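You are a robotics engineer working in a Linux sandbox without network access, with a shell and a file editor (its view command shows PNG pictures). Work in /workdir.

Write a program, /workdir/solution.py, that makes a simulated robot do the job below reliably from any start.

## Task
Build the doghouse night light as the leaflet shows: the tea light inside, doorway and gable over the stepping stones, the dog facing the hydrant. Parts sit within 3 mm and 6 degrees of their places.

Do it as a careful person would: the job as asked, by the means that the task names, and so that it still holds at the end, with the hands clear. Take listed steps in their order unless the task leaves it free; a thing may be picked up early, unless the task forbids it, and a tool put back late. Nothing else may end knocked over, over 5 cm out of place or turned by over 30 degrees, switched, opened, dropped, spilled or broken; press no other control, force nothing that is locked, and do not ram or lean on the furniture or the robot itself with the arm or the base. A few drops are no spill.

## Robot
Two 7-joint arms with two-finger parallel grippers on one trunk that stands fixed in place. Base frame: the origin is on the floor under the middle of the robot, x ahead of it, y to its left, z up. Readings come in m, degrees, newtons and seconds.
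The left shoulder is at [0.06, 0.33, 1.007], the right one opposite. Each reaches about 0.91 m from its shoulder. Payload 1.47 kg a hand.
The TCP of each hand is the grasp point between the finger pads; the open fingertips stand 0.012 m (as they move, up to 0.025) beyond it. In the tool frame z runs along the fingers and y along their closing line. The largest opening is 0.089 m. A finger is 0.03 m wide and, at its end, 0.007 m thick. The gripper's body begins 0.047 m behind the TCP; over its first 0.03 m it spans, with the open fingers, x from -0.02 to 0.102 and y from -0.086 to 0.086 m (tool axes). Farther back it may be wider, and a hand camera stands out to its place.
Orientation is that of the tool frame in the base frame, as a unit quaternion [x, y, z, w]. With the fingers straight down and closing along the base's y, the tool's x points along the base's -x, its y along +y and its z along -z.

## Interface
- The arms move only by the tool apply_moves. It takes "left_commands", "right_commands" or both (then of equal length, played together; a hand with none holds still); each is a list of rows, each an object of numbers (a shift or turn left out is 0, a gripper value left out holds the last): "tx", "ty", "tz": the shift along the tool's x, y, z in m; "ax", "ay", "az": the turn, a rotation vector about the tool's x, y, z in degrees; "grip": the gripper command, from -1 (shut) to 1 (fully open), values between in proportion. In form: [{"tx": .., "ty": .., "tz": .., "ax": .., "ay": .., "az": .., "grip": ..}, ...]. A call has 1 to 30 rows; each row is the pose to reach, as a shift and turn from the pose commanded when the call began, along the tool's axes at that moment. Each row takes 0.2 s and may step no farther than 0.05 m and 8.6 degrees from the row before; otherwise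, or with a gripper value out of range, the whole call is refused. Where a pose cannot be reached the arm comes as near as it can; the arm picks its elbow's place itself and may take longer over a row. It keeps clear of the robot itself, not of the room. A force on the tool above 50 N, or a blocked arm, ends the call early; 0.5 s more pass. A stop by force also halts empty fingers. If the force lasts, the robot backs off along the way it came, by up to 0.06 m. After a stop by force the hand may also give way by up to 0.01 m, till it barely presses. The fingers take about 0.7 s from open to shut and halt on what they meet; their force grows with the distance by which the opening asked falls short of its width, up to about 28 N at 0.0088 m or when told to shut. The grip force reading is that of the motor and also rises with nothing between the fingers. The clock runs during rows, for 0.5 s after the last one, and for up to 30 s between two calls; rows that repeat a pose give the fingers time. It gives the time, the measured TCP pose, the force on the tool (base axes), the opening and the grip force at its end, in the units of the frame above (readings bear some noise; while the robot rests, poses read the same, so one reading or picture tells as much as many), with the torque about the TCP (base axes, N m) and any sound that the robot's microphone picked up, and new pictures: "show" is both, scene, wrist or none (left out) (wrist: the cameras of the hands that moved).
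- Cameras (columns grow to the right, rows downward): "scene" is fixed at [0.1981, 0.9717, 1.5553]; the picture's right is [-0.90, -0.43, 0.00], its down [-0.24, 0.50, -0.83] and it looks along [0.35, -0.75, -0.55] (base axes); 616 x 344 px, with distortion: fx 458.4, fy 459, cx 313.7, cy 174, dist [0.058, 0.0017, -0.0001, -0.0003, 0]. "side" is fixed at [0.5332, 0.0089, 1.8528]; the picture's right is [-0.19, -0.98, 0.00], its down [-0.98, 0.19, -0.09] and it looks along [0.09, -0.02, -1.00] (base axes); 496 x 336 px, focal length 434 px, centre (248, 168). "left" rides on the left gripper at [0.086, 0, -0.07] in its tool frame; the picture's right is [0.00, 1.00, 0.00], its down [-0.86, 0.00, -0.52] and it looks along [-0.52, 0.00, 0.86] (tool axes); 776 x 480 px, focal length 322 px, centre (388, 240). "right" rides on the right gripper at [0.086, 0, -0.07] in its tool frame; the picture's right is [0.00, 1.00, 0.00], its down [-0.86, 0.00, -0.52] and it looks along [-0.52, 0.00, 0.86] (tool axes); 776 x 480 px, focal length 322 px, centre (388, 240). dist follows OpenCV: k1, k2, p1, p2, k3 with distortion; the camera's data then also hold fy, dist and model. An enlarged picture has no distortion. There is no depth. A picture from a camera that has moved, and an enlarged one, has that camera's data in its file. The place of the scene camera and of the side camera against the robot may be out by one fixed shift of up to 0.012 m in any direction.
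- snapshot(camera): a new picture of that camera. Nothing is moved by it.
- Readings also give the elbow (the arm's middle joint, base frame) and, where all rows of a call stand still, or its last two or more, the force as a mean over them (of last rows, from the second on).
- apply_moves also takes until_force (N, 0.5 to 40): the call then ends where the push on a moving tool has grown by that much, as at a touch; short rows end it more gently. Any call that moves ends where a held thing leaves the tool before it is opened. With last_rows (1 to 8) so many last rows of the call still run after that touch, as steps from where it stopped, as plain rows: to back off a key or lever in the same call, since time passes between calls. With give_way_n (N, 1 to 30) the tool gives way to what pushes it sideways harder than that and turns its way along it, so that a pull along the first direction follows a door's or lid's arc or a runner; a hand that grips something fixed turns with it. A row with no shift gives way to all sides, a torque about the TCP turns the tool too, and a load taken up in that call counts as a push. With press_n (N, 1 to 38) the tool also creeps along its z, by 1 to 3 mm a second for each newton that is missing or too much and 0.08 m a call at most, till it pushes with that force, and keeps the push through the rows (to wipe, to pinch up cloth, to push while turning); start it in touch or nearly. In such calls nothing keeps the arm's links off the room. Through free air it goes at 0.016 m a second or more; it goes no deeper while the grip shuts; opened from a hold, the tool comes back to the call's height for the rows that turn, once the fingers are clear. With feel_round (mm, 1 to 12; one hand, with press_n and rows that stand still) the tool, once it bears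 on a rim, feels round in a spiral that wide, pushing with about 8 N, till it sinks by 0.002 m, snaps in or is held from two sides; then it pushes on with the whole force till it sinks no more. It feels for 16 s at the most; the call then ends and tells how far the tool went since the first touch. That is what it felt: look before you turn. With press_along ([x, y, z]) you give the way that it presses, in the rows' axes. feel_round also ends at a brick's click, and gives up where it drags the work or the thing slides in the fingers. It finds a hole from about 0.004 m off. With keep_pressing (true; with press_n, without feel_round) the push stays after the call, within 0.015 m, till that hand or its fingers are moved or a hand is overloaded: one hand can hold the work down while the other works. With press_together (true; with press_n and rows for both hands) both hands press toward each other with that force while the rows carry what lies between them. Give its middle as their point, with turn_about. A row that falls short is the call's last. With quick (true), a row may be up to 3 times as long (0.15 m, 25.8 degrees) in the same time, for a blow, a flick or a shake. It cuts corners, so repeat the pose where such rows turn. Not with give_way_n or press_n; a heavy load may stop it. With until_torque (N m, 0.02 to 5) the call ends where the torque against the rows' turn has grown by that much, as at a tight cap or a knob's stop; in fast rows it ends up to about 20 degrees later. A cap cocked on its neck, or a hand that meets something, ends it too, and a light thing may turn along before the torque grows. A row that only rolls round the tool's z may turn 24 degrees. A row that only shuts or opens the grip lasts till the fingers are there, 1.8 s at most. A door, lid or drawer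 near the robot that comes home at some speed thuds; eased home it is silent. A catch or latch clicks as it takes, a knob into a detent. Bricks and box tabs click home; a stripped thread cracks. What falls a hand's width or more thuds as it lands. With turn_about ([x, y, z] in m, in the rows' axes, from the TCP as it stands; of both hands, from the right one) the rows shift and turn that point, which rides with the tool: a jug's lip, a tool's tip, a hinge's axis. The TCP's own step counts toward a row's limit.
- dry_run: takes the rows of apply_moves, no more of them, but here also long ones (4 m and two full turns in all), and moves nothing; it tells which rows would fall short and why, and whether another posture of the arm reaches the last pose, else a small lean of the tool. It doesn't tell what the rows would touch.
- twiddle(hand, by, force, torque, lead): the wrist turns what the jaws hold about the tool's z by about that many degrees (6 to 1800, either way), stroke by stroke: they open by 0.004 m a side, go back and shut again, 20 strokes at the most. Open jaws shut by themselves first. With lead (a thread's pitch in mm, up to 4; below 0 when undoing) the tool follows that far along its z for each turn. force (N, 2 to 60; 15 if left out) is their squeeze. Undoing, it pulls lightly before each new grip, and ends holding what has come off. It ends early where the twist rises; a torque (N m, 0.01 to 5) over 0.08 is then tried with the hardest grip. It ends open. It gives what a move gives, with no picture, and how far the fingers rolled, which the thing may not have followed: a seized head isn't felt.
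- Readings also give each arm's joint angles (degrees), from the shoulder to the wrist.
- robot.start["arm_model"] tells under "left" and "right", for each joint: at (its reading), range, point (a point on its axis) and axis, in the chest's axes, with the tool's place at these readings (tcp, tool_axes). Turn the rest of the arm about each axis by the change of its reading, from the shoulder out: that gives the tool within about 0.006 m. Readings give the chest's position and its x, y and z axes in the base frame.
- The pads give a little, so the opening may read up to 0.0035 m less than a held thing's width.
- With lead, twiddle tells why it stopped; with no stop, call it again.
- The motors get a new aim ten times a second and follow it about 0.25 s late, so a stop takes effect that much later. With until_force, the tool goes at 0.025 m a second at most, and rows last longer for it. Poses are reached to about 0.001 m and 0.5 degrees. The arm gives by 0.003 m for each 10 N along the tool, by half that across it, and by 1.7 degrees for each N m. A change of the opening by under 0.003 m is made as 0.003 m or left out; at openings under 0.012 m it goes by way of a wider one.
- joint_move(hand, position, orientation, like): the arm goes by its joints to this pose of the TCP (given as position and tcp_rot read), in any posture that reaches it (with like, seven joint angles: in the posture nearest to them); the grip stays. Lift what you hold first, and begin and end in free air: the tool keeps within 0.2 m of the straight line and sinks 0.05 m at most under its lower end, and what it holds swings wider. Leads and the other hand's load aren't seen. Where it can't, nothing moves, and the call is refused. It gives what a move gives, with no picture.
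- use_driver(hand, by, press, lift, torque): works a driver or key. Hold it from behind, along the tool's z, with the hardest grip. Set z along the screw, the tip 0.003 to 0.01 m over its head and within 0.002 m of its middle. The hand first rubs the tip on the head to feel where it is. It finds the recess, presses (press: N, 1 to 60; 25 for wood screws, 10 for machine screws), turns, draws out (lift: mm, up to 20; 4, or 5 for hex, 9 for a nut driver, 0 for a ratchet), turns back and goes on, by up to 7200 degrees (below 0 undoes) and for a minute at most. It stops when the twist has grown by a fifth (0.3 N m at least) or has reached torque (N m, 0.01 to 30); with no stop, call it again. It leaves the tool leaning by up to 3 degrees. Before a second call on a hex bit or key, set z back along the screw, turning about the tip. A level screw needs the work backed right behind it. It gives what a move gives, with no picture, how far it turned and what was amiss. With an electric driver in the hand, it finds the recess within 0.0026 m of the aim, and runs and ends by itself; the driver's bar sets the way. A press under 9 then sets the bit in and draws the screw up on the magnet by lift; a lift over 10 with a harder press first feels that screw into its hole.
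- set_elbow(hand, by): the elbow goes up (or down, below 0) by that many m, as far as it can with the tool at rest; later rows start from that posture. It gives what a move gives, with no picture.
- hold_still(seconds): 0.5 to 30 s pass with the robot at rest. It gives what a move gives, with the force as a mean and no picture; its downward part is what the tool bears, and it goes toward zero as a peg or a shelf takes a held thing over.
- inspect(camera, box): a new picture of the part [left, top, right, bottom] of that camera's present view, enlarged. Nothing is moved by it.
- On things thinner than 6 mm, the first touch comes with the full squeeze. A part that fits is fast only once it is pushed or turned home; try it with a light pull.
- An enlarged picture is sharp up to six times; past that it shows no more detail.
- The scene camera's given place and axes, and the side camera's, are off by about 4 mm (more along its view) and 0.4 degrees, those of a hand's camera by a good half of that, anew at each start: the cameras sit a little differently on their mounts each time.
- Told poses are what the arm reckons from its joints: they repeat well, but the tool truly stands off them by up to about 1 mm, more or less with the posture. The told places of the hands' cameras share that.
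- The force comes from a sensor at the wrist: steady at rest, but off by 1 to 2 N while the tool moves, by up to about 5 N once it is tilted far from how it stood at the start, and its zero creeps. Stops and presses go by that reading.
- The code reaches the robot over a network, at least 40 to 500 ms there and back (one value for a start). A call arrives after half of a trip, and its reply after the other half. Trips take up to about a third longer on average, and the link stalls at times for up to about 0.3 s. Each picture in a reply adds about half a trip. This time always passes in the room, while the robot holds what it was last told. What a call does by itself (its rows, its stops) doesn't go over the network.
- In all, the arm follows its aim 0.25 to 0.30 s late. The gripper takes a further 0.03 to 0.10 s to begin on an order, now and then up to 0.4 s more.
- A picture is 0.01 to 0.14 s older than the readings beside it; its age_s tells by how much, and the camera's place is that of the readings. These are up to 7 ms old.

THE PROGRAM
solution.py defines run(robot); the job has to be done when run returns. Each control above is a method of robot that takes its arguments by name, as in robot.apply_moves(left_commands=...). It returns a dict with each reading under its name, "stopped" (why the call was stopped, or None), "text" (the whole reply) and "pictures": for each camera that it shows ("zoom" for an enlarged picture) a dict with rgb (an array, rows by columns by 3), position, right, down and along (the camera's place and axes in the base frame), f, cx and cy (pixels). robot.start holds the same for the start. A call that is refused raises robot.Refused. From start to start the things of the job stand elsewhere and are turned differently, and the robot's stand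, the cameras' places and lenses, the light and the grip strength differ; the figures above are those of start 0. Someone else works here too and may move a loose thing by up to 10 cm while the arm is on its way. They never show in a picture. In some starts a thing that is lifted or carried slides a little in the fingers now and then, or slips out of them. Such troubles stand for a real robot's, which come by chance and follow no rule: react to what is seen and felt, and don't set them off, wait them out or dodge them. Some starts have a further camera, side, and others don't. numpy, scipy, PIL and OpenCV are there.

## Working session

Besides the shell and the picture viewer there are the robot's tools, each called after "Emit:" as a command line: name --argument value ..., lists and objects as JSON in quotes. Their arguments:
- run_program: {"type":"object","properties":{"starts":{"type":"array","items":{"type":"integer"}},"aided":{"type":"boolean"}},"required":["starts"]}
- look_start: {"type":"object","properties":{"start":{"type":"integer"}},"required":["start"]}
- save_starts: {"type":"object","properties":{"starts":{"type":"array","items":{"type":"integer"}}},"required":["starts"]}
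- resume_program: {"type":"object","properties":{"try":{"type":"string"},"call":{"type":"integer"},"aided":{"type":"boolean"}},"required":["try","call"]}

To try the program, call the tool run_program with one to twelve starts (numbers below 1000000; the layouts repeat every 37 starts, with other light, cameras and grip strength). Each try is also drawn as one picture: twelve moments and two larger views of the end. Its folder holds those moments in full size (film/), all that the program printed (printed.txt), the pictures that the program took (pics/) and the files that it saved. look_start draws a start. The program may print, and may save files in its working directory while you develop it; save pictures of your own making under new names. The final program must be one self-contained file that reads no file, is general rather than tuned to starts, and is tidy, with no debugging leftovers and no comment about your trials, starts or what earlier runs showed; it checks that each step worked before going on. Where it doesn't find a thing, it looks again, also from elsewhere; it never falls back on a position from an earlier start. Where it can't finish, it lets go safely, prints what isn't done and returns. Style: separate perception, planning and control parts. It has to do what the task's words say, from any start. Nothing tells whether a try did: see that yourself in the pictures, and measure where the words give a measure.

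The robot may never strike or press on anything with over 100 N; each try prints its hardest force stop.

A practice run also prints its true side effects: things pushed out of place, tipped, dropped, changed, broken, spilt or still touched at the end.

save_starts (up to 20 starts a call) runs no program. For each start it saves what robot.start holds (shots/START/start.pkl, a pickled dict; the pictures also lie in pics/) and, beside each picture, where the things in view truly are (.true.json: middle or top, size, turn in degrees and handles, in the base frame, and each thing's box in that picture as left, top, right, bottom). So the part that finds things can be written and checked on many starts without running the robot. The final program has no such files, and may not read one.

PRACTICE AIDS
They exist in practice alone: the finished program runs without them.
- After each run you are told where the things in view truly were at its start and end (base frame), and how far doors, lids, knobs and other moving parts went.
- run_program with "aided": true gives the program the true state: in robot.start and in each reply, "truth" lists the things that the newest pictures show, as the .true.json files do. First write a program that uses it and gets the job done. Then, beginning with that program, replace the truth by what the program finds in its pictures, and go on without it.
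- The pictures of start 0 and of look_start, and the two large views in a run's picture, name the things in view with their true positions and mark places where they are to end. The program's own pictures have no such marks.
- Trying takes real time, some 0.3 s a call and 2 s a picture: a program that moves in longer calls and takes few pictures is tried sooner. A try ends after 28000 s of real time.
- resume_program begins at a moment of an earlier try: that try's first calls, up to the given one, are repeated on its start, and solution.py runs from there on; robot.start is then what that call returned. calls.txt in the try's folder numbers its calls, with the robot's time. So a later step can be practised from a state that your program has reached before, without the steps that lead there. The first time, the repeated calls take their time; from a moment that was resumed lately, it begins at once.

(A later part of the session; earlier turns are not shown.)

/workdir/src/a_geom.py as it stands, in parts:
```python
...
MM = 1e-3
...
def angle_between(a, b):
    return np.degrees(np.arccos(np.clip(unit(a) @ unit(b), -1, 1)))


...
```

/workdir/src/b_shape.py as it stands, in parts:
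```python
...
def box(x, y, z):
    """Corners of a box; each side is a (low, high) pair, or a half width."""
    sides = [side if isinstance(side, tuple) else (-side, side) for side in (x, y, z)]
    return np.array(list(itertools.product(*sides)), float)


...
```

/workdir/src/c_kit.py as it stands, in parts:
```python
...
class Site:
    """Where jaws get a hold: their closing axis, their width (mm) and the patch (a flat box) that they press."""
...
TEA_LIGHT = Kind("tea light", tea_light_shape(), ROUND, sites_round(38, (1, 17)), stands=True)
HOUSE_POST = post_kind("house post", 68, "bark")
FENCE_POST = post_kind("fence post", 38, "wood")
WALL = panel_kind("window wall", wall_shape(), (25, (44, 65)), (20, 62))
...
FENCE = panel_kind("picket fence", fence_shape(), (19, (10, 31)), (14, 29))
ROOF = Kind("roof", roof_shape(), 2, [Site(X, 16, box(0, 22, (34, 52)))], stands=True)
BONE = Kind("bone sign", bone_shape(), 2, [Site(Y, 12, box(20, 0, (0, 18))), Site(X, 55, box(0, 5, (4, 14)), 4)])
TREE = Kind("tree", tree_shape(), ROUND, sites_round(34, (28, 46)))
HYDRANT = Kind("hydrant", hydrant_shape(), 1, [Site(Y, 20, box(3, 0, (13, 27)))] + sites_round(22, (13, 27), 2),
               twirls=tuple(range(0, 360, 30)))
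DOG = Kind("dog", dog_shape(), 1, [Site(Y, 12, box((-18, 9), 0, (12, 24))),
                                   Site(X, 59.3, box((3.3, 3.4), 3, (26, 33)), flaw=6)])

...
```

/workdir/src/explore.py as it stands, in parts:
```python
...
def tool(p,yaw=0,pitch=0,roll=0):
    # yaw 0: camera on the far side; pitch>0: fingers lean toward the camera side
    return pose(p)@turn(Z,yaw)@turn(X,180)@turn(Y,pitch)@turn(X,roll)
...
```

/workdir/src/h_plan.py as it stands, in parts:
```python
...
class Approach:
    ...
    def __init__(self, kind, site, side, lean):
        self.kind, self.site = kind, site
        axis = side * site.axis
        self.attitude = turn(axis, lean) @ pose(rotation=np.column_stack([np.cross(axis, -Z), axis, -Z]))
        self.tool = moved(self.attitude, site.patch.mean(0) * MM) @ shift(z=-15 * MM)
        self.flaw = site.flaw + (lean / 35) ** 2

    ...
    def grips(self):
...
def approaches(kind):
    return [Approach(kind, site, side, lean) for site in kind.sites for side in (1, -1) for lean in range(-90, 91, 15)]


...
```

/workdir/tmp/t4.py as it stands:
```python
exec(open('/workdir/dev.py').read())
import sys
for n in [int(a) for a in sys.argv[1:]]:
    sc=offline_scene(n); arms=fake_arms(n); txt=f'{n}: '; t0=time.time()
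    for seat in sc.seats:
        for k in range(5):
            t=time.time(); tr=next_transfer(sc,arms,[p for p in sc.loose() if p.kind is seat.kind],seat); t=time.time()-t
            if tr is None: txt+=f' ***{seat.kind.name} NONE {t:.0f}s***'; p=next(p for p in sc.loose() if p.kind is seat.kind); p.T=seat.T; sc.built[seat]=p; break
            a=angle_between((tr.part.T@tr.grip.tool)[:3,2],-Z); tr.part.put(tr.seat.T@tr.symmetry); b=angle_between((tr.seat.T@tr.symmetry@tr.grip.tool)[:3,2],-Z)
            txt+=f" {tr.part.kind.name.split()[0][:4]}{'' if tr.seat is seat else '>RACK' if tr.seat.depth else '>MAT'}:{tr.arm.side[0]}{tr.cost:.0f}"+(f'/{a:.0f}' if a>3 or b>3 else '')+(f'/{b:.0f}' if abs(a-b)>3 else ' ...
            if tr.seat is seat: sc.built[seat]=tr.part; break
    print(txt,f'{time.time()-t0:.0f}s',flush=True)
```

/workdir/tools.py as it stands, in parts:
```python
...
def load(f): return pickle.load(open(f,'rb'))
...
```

```bash
cd /workdir; python3 - <<'EOF'
p='/workdir/src/h_plan.py'; s=open(p).read()
s=s.replace("for side in (1, -1) for lean in range(-90, 91, 15)]","for side in (1, -1)\n            for lean in range(-150, 151, 15)]")
s=s.replace("self.flaw = site.flaw + (lean / 35) ** 2","self.flaw = site.flaw + min((lean / 35) ** 2, 6)")
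open(p,'w').write(s)
p='/workdir/src/c_kit.py'; s=open(p).read()
s=s.replace('''                                   Site(X, 59.3,''','''                                   Site(Y, 14, box((-12, 17), 0, (13, 30)), flaw=2),
                                   Site(X, 59.3,''')
open(p,'w').write(s)
EOF
cat > tmp/t6.py <<'EOF'
exec(open('/workdir/dev.py').read())
for k in (DOG,TEA_LIGHT,HYDRANT,TREE,BONE,ROOF,FENCE,WALL,HOUSE_POST,FENCE_POST):
    A=approaches(k); print(k.name)
    for a in A:
        lean=angle_between(a.attitude[:3,2],-Z)
        if lean<(47 if k is DOG else 1) and a.attitude[:3,1]@a.site.axis>0 and abs(a.site.axis).max()>.99:
            print('  ',a.site.width,round(lean),a.attitude[0,2].round(1),len(a.grips),[(g.tool[:3,3]/MM).round(0).tolist()+[round(g.flaw,1)] for g in a.grips[:3]])
EOF
python3 tmp/t6.py; export OMP_NUM_THREADS=1; (python3 tmp/t4.py 15 30 0 & python3 tmp/t4.py 28 25 16; wait)
```

```text
dog
   12 45 0.7 16 [[-21.0, 0.0, 33.0, np.float64(1.8)], [-24.0, 0.0, 35.0, np.float64(2.3)], [-17.0, 0.0, 37.0, np.float64(2.6)]]
   12 30 0.5 14 [[-15.0, 0.0, 35.0, np.float64(1.6)], [-18.0, 0.0, 38.0, np.float64(1.9)], [-20.0, 0.0, 32.0, np.float64(2.2)]]
   12 15 0.3 13 [[-9.0, 0.0, 35.0, np.float64(1.4)], [-11.0, 0.0, 39.0, np.float64(1.5)], [-12.0, 0.0, 43.0, np.float64(1.8)]]
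   12 0 0.0 12 [[-4.0, 0.0, 33.0, np.float64(1.4)], [-4.0, 0.0, 37.0, np.float64(1.4)], [-4.0, 0.0, 41.0, np.float64(1.4)]]
   12 15 -0.3 9 [[-7.0, 0.0, 32.0, np.float64(2.0)], [-6.0, 0.0, 37.0, np.float64(2.1)], [-4.0, 0.0, 41.0, np.float64(2.2)]]
   12 30 -0.5 4 [[-7.0, 0.0, 37.0, np.float64(2.9)], [-4.0, 0.0, 41.0, np.float64(3.0)], [-1.0, 0.0, 44.0, np.float64(3.5)]]
   12 45 -0.7 0 []
   14 45 0.7 25 [[-12.0, 0.0, 35.0, np.float64(1.5)], [-16.0, 0.0, 38.0, np.float64(1.7)], [-16.0, 0.0, 31.0, np.float64(2.0)]]
   14 30 0.5 25 [[-7.0, 0.0, 37.0, np.float64(1.4)], [-10.0, 0.0, 41.0, np.float64(1.6)], [-12.0, 0.0, 34.0, np.float64(1.9)]]
   14 15 0.3 25 [[-2.0, 0.0, 36.0, np.float64(1.3)], [-3.0, 0.0, 41.0, np.float64(1.4)], [-4.0, 0.0, 45.0, np.float64(1.6)]]
   14 0 0.0 25 [[3.0, 0.0, 34.0, np.float64(1.2)], [3.0, 0.0, 39.0, np.float64(1.2)], [3.0, 0.0, 43.0, np.float64(1.3)]]
   14 15 -0.3 25 [[7.0, 0.0, 36.0, np.float64(1.3)], [8.0, 0.0, 41.0, np.float64(1.4)], [9.0, 0.0, 45.0, np.float64(1.6)]]
   14 30 -0.5 25 [[12.0, 0.0, 37.0, np.float64(1.4)], [15.0, 0.0, 41.0, np.float64(1.6)], [17.0, 0.0, 34.0, np.float64(1.9)]]
   14 45 -0.7 25 [[17.0, 0.0, 35.0, np.float64(1.5)], [21.0, 0.0, 38.0, np.float64(1.7)], [21.0, 0.0, 31.0, np.float64(2.0)]]
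   59.3 45 0.0 20 [[3.0, 7.0, 36.0, np.float64(4.1)], [3.0, 9.0, 39.0, np.float64(4.1)], [3.0, 12.0, 42.0, np.float64(4.1)]]
   59.3 30 0.0 20 [[3.0, 5.0, 37.0, np.float64(4.1)], [3.0, 7.0, 41.0, np.float64(4.1)], [3.0, 9.0, 44.0, np.float64(4.1)]]
   59.3 15 0.0 20 [[3.0, 2.0, 38.0, np.float64(4.1)], [3.0, 3.0, 42.0, np.float64(4.1)], [3.0, 4.0, 46.0, np.float64(4.1)]]
   59.3 0 0.0 15 [[3.0, 0.0, 42.0, np.float64(4.1)], [3.0, 0.0, 46.0, np.float64(4.1)], [3.0, 6.0, 42.0, np.float64(4.8)]]
   59.3 15 0.0 20 [[3.0, -2.0, 38.0, np.float64(4.1)], [3.0, -3.0, 42.0, np.float64(4.1)], [3.0, -4.0, 46.0, np.float64(4.1)]]
   59.3 30 0.0 20 [[3.0, -5.0, 37.0, np.float64(4.1)], [3.0, -7.0, 41.0, np.float64(4.1)], [3.0, -9.0, 44.0, np.float64(4.1)]]
   59.3 45 0.0 20 [[3.0, -7.0, 36.0, np.float64(4.1)], [3.0, -9.0, 39.0, np.float64(4.1)], [3.0, -12.0, 42.0, np.float64(4.1)]]
tea light
   38 0 0.0 25 [[0.0, 0.0, 20.0, np.float64(2.4)], [0.0, 0.0, 25.0, np.float64(2.4)], [0.0, 0.0, 29.0, np.float64(3.1)]]
   38 0 0.0 25 [[-0.0, 0.0, 20.0, np.float64(2.4)], [-0.0, 0.0, 25.0, np.float64(2.4)], [-0.0, 0.0, 29.0, np.float64(3.1)]]
hydrant
   20 0 0.0 25 [[0.0, 0.0, 31.0, np.float64(2.6)], [0.0, 0.0, 36.0, np.float64(2.6)], [0.0, 0.0, 40.0, np.float64(2.7)]]
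   22 0 0.0 25 [[0.0, 0.0, 31.0, np.float64(2.7)], [0.0, 0.0, 36.0, np.float64(2.7)], [0.0, 0.0, 40.0, np.float64(2.9)]]
   22 0 0.0 25 [[-0.0, 0.0, 31.0, np.float64(2.7)], [-0.0, 0.0, 36.0, np.float64(2.7)], [-0.0, 0.0, 40.0, np.float64(2.9)]]
tree
   34 0 0.0 25 [[0.0, 0.0, 49.0, np.float64(2.1)], [0.0, 0.0, 54.0, np.float64(2.3)], [0.0, 6.0, 49.0, np.float64(2.9)]]
   34 0 0.0 25 [[-0.0, 0.0, 49.0, np.float64(2.1)], [-0.0, 0.0, 54.0, np.float64(2.3)], [-6.0, 0.0, 49.0, np.float64(2.9)]]
bone sign
   12 0 0.0 25 [[0.0, 0.0, 22.0, np.float64(1.3)], [0.0, 0.0, 27.0, np.float64(1.3)], [-6.0, 0.0, 22.0, np.float64(1.3)]]
   55 0 0.0 20 [[0.0, 0.0, 20.0, np.float64(2.7)], [0.0, 0.0, 24.0, np.float64(2.7)], [0.0, 0.0, 28.0, np.float64(3.0)]]
roof
   16 0 0.0 20 [[0.0, 0.0, 61.0, np.float64(1.2)], [0.0, 0.0, 65.0, np.float64(1.3)], [0.0, 0.0, 69.0, np.float64(1.3)]]
picket fence
   5 0 0.0 25 [[0.0, 0.0, 34.0, np.float64(1.2)], [-6.0, 0.0, 34.0, np.float64(1.3)], [6.0, 0.0, 34.0, np.float64(1.3)]]
   65 0 0.0 25 [[0.0, 0.0, 27.0, np.float64(2.5)], [0.0, 0.0, 32.0, np.float64(2.5)], [0.0, 0.0, 36.0, np.float64(2.9)]]
window wall
   5 0 0.0 25 [[-6.0, 0.0, 68.0, np.float64(1.2)], [6.0, 0.0, 68.0, np.float64(1.2)], [-6.0, 0.0, 73.0, np.float64(1.2)]]
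   65 0 0.0 25 [[0.0, 0.0, 59.0, np.float64(1.6)], [0.0, 0.0, 64.0, np.float64(2.2)], [0.0, 6.0, 59.0, np.float64(2.4)]]
house post
   18 0 0.0 25 [[0.0, 0.0, 70.0, np.float64(1.4)], [0.0, 0.0, 75.0, np.float64(1.7)], [0.0, 0.0, 79.0, np.float64(1.7)]]
   18 0 0.0 25 [[0.0, 0.0, 70.0, np.float64(1.4)], [0.0, 0.0, 75.0, np.float64(1.7)], [0.0, 0.0, 79.0, np.float64(1.7)]]
fence post
   18 0 0.0 25 [[0.0, 0.0, 41.0, np.float64(1.4)], [0.0, 0.0, 46.0, np.float64(1.5)], [0.0, 0.0, 50.0, np.float64(1.8)]]
   18 0 0.0 25 [[0.0, 0.0, 41.0, np.float64(1.4)], [0.0, 0.0, 46.0, np.float64(1.5)], [0.0, 0.0, 50.0, np.float64(1.8)]]
15:  tea:r5 hous:r3 hous:r3 hous:r3 hous:r3 wind:l3/15 wind:l3 wind:l4/15 door:l3 fenc:r4/15 fenc>MAT:r13/30 fenc:l11/45 pick:r3(2s) pick:l3/15 pick:l4/15 roof:r3 bone:l3/15 tree:r10/46 dog:l14/30 hydr:r6 11s
28:  tea:r6 hous:r3/15 hous:r3 hous:r3 hous:r3 wind:l2 wind:l3 wind:l3 door:l2 fenc:r4/15 fenc>MAT:r10/15 fenc:r14/30/60 pick:l3 pick:l3 pick:l3 roof:r3 bone:l3 tree:r5/16 dog>RACK:l4/15(2s) dog:l5/15 hydr:r6 11s
30:  tea:r8/11/15 hous:l4/15 hous:r4/15 hous:r4/15 hous:r3 wind:l3 wind:l3 wind:l3 door:l2 fenc:r3 fenc:r4/16 pick:l3 pick:l3 pick:l3 roof:l3 bone:l3 tree:r11/61/30 dog:l11/5/45 hydr:r7 5s
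0:  tea:r6/21/0 hous:r4/15 hous:r3 hous:r3 hous:r3 wind:l3/15 wind:l3 wind:l3 door:l2 fenc:r3 fenc:r4/15 pick:r3 pick:l3 pick:l4/15 roof:r3 bone:l3 tree:r6/15 dog:l6/15 hydr:r8 5s
25:  tea:r6 hous:r4/15 hous:r3 hous:r3 hous:r3 wind:l2 wind:l3 wind:l3 door:l2 fenc:r4/15 fenc:r4/15 pick:l3 pick:l3 pick:l3 roof:r3 bone:l3 tree:r4/14(2s) dog>MAT:l18/29 dog>RACK:l18/45 dog:l5/15 hydr:r11/14 10s
16:  tea:r8/17 hous:l5/30 hous:r4/15 hous:r4/15 hous:r3 wind:l3 wind:l3 wind:l3 door:l2 fenc:r3 tree>RACK:r20/42/60 fenc:r9/47 pick:l3 pick:l3 pick:l3 roof:r4/15 bone:l3 tree:r4/15 dog:l5/15 hydr:r9 6s
```

```bash
cd /workdir; cat tmp/t2.py; python3 - <<'EOF'
import pickle,glob
s=pickle.load(open('/workdir/shots/0/start.pkl','rb')); print(s.keys())
EOF
cat runs/012_start9/pics/005_zoom.json; grep -l "inspect" runs/*/solution.py | head -3
```

```text
exec(open('/workdir/dev.py').read())
import sys
from types import SimpleNamespace as NS
def sym(n): return [turn(Z,360*k/n) for k in range(n)]
KINDS=dict(roof=NS(symmetries=sym(2),twirls=()),tea=NS(symmetries=sym(12),twirls=(0,)),tree=NS(symmetries=sym(12),twirls=(0,)),hydrant=NS(symmetries=sym(1),twirls=range(0,360,60)),dog=NS(symmetries=sym(1),twirls=()),fpost=NS(symmetries=sym(4),twirls=(0,30,60)))
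for k in KINDS: KINDS[k].shape=S[k]
rng=np.random.default_rng(0); out=[]
for n in [int(a) for a in sys.argv[1:]] or STARTS:
    vs,plate,tray,parts=calibrated(n); t=time.time()
    for h in('left','right'):
        c=colour_cast([v for v in vs if v.hand==h],[plate,tray])
        for v in vs:
            if v.hand==h: v.cast=c
    best=(1,Body(S['leaflet'],load(f'data/l{n}.pkl'))) if os.path.exists(f'data/l{n}.pkl') else None
    for a in range(-14,15,7) if best is None else ():
        for x in(.2,.235):
            leaf=Body(S['leaflet'],tray.T@shift(x,-.02,-.03)@turn(Z,a))
            Fit(vs,{leaf:slack((.03,.03,.001),(.1,.1,5))},others=[]).run((25,14,8,4,2))
            s=edge_support(vs,leaf,[],2*MM)[0]
            if best is None or s>best[0]: best=(s,leaf)
    leaf=best[1]; pickle.dump(leaf.T,open(f'data/l{n}.pkl','wb'))
    G=carry(tray.T,np.array([(x,y,z) for x in np.arange(-.22,.27,.005) for y in np.arange(-.58,.5,.005) for z in(-.02,-.005,.012)]))
    G=G[leaf.distance(G)>.01]
    table=Body(table_shape(),tray.T); clut=[]; found=[]; txt=f'{n}'; row=[]
    for k in('roof','tea','tree','hydrant','dog','fpost','fpost'):
        t=time.time(); ev=[Evidence(v,[table,tray,plate],parts+[b for _,b in found],[leaf,*clut]) for v in vs]; res=[]
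        if k=='tea': clut=find_clutter(ev,tray); txt+=str([(c.shape.low[:2].round(2).tolist(),c.shape.high[:2].round(2).tolist()) for c in clut])
        oth=[table,plate,tray,*parts,*[b for _,b in found]]
        for spot in itertools.islice(likely_spots(ev,S[k],G[np.min([o.distance(G) for o in oth],0)>2*MM]),5):
            res.append(fit_at(ev,KINDS[k],spot,oth,rng))
            if res[-1][0]>.6: break
        if not res: txt+=f'\n   {k} none'; continue
        c,b=max(res,key=lambda r:r[0]); found.append((k,b))
        tr=[t_ for t_ in truth(n) if t_['name']=={'dog':'wooden dog','roof':'doghouse roof','fpost':'fence post'}.get(k)]
        e=min([np.linalg.norm(np.array(t_['centre'])-b.middle)*1e3 for t_ in tr],default=0)
        txt+=f' |{k[:2]} '+','.join(f'{r[0]*100:.0f}' for r in res)+f' t{angle_between(b.T[:3,2],Z):.0f}'+(f' e{e:.0f}' if e>1.6 else '')
        v=max([v for v in vs if v.frames(v.project(b.middle)[0],15)] or vs,key=lambda v:v.sees(carry(b.T,b.shape.skin_point[::20]),oth).mean()*v.f/v.project(b.middle)[1])
        s=130/(b.shape.radius*1.15*v.f/v.project(b.middle)[1]); p=(v.project(b.middle)[0]*s).astype(int)
        im=np.pad(draw(v,[b],oth,s=s),((130,130),(130,130),(0,0))); row.append(im[p[1]:p[1]+260,p[0]:p[0]+260] if p.min()>=0 else im[:260,:260])
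    print(txt,flush=True); out.append(row); pickle.dump([(k,b.T) for k,b in found],open(f'data/p{n}.pkl','wb'))
tile(out,f'tmp/m{os.environ.get("O","1")}.png')
dict_keys(['stopped', 'text', 'time_s', 'left_position', 'left_tcp_rot', 'left_ft_force', 'left_moment', 'left_grip_width', 'left_grip_force', 'left_joint angles', 'left_elbow', 'right_position', 'right_tcp_rot', 'right_ft_force', 'right_moment', 'right_grip_width', 'right_grip_force', 'right_joint angles', 'right_elbow', 'chest position', 'chest axes', 'pictures', 'arm_model'])
{"position": [0.6298, 0.1293, 1.2053], "right": [-0.1676, -0.952, 0.2561], "down": [-0.9347, 0.2361, 0.2658], "along": [-0.3135, -0.1948, -0.9294], "f": 575.8, "cx": 457.7, "cy": 402.7, "age_s": 0.018}runs/004_start0/solution.py
runs/005_start0/solution.py
runs/006_start0/solution.py
```

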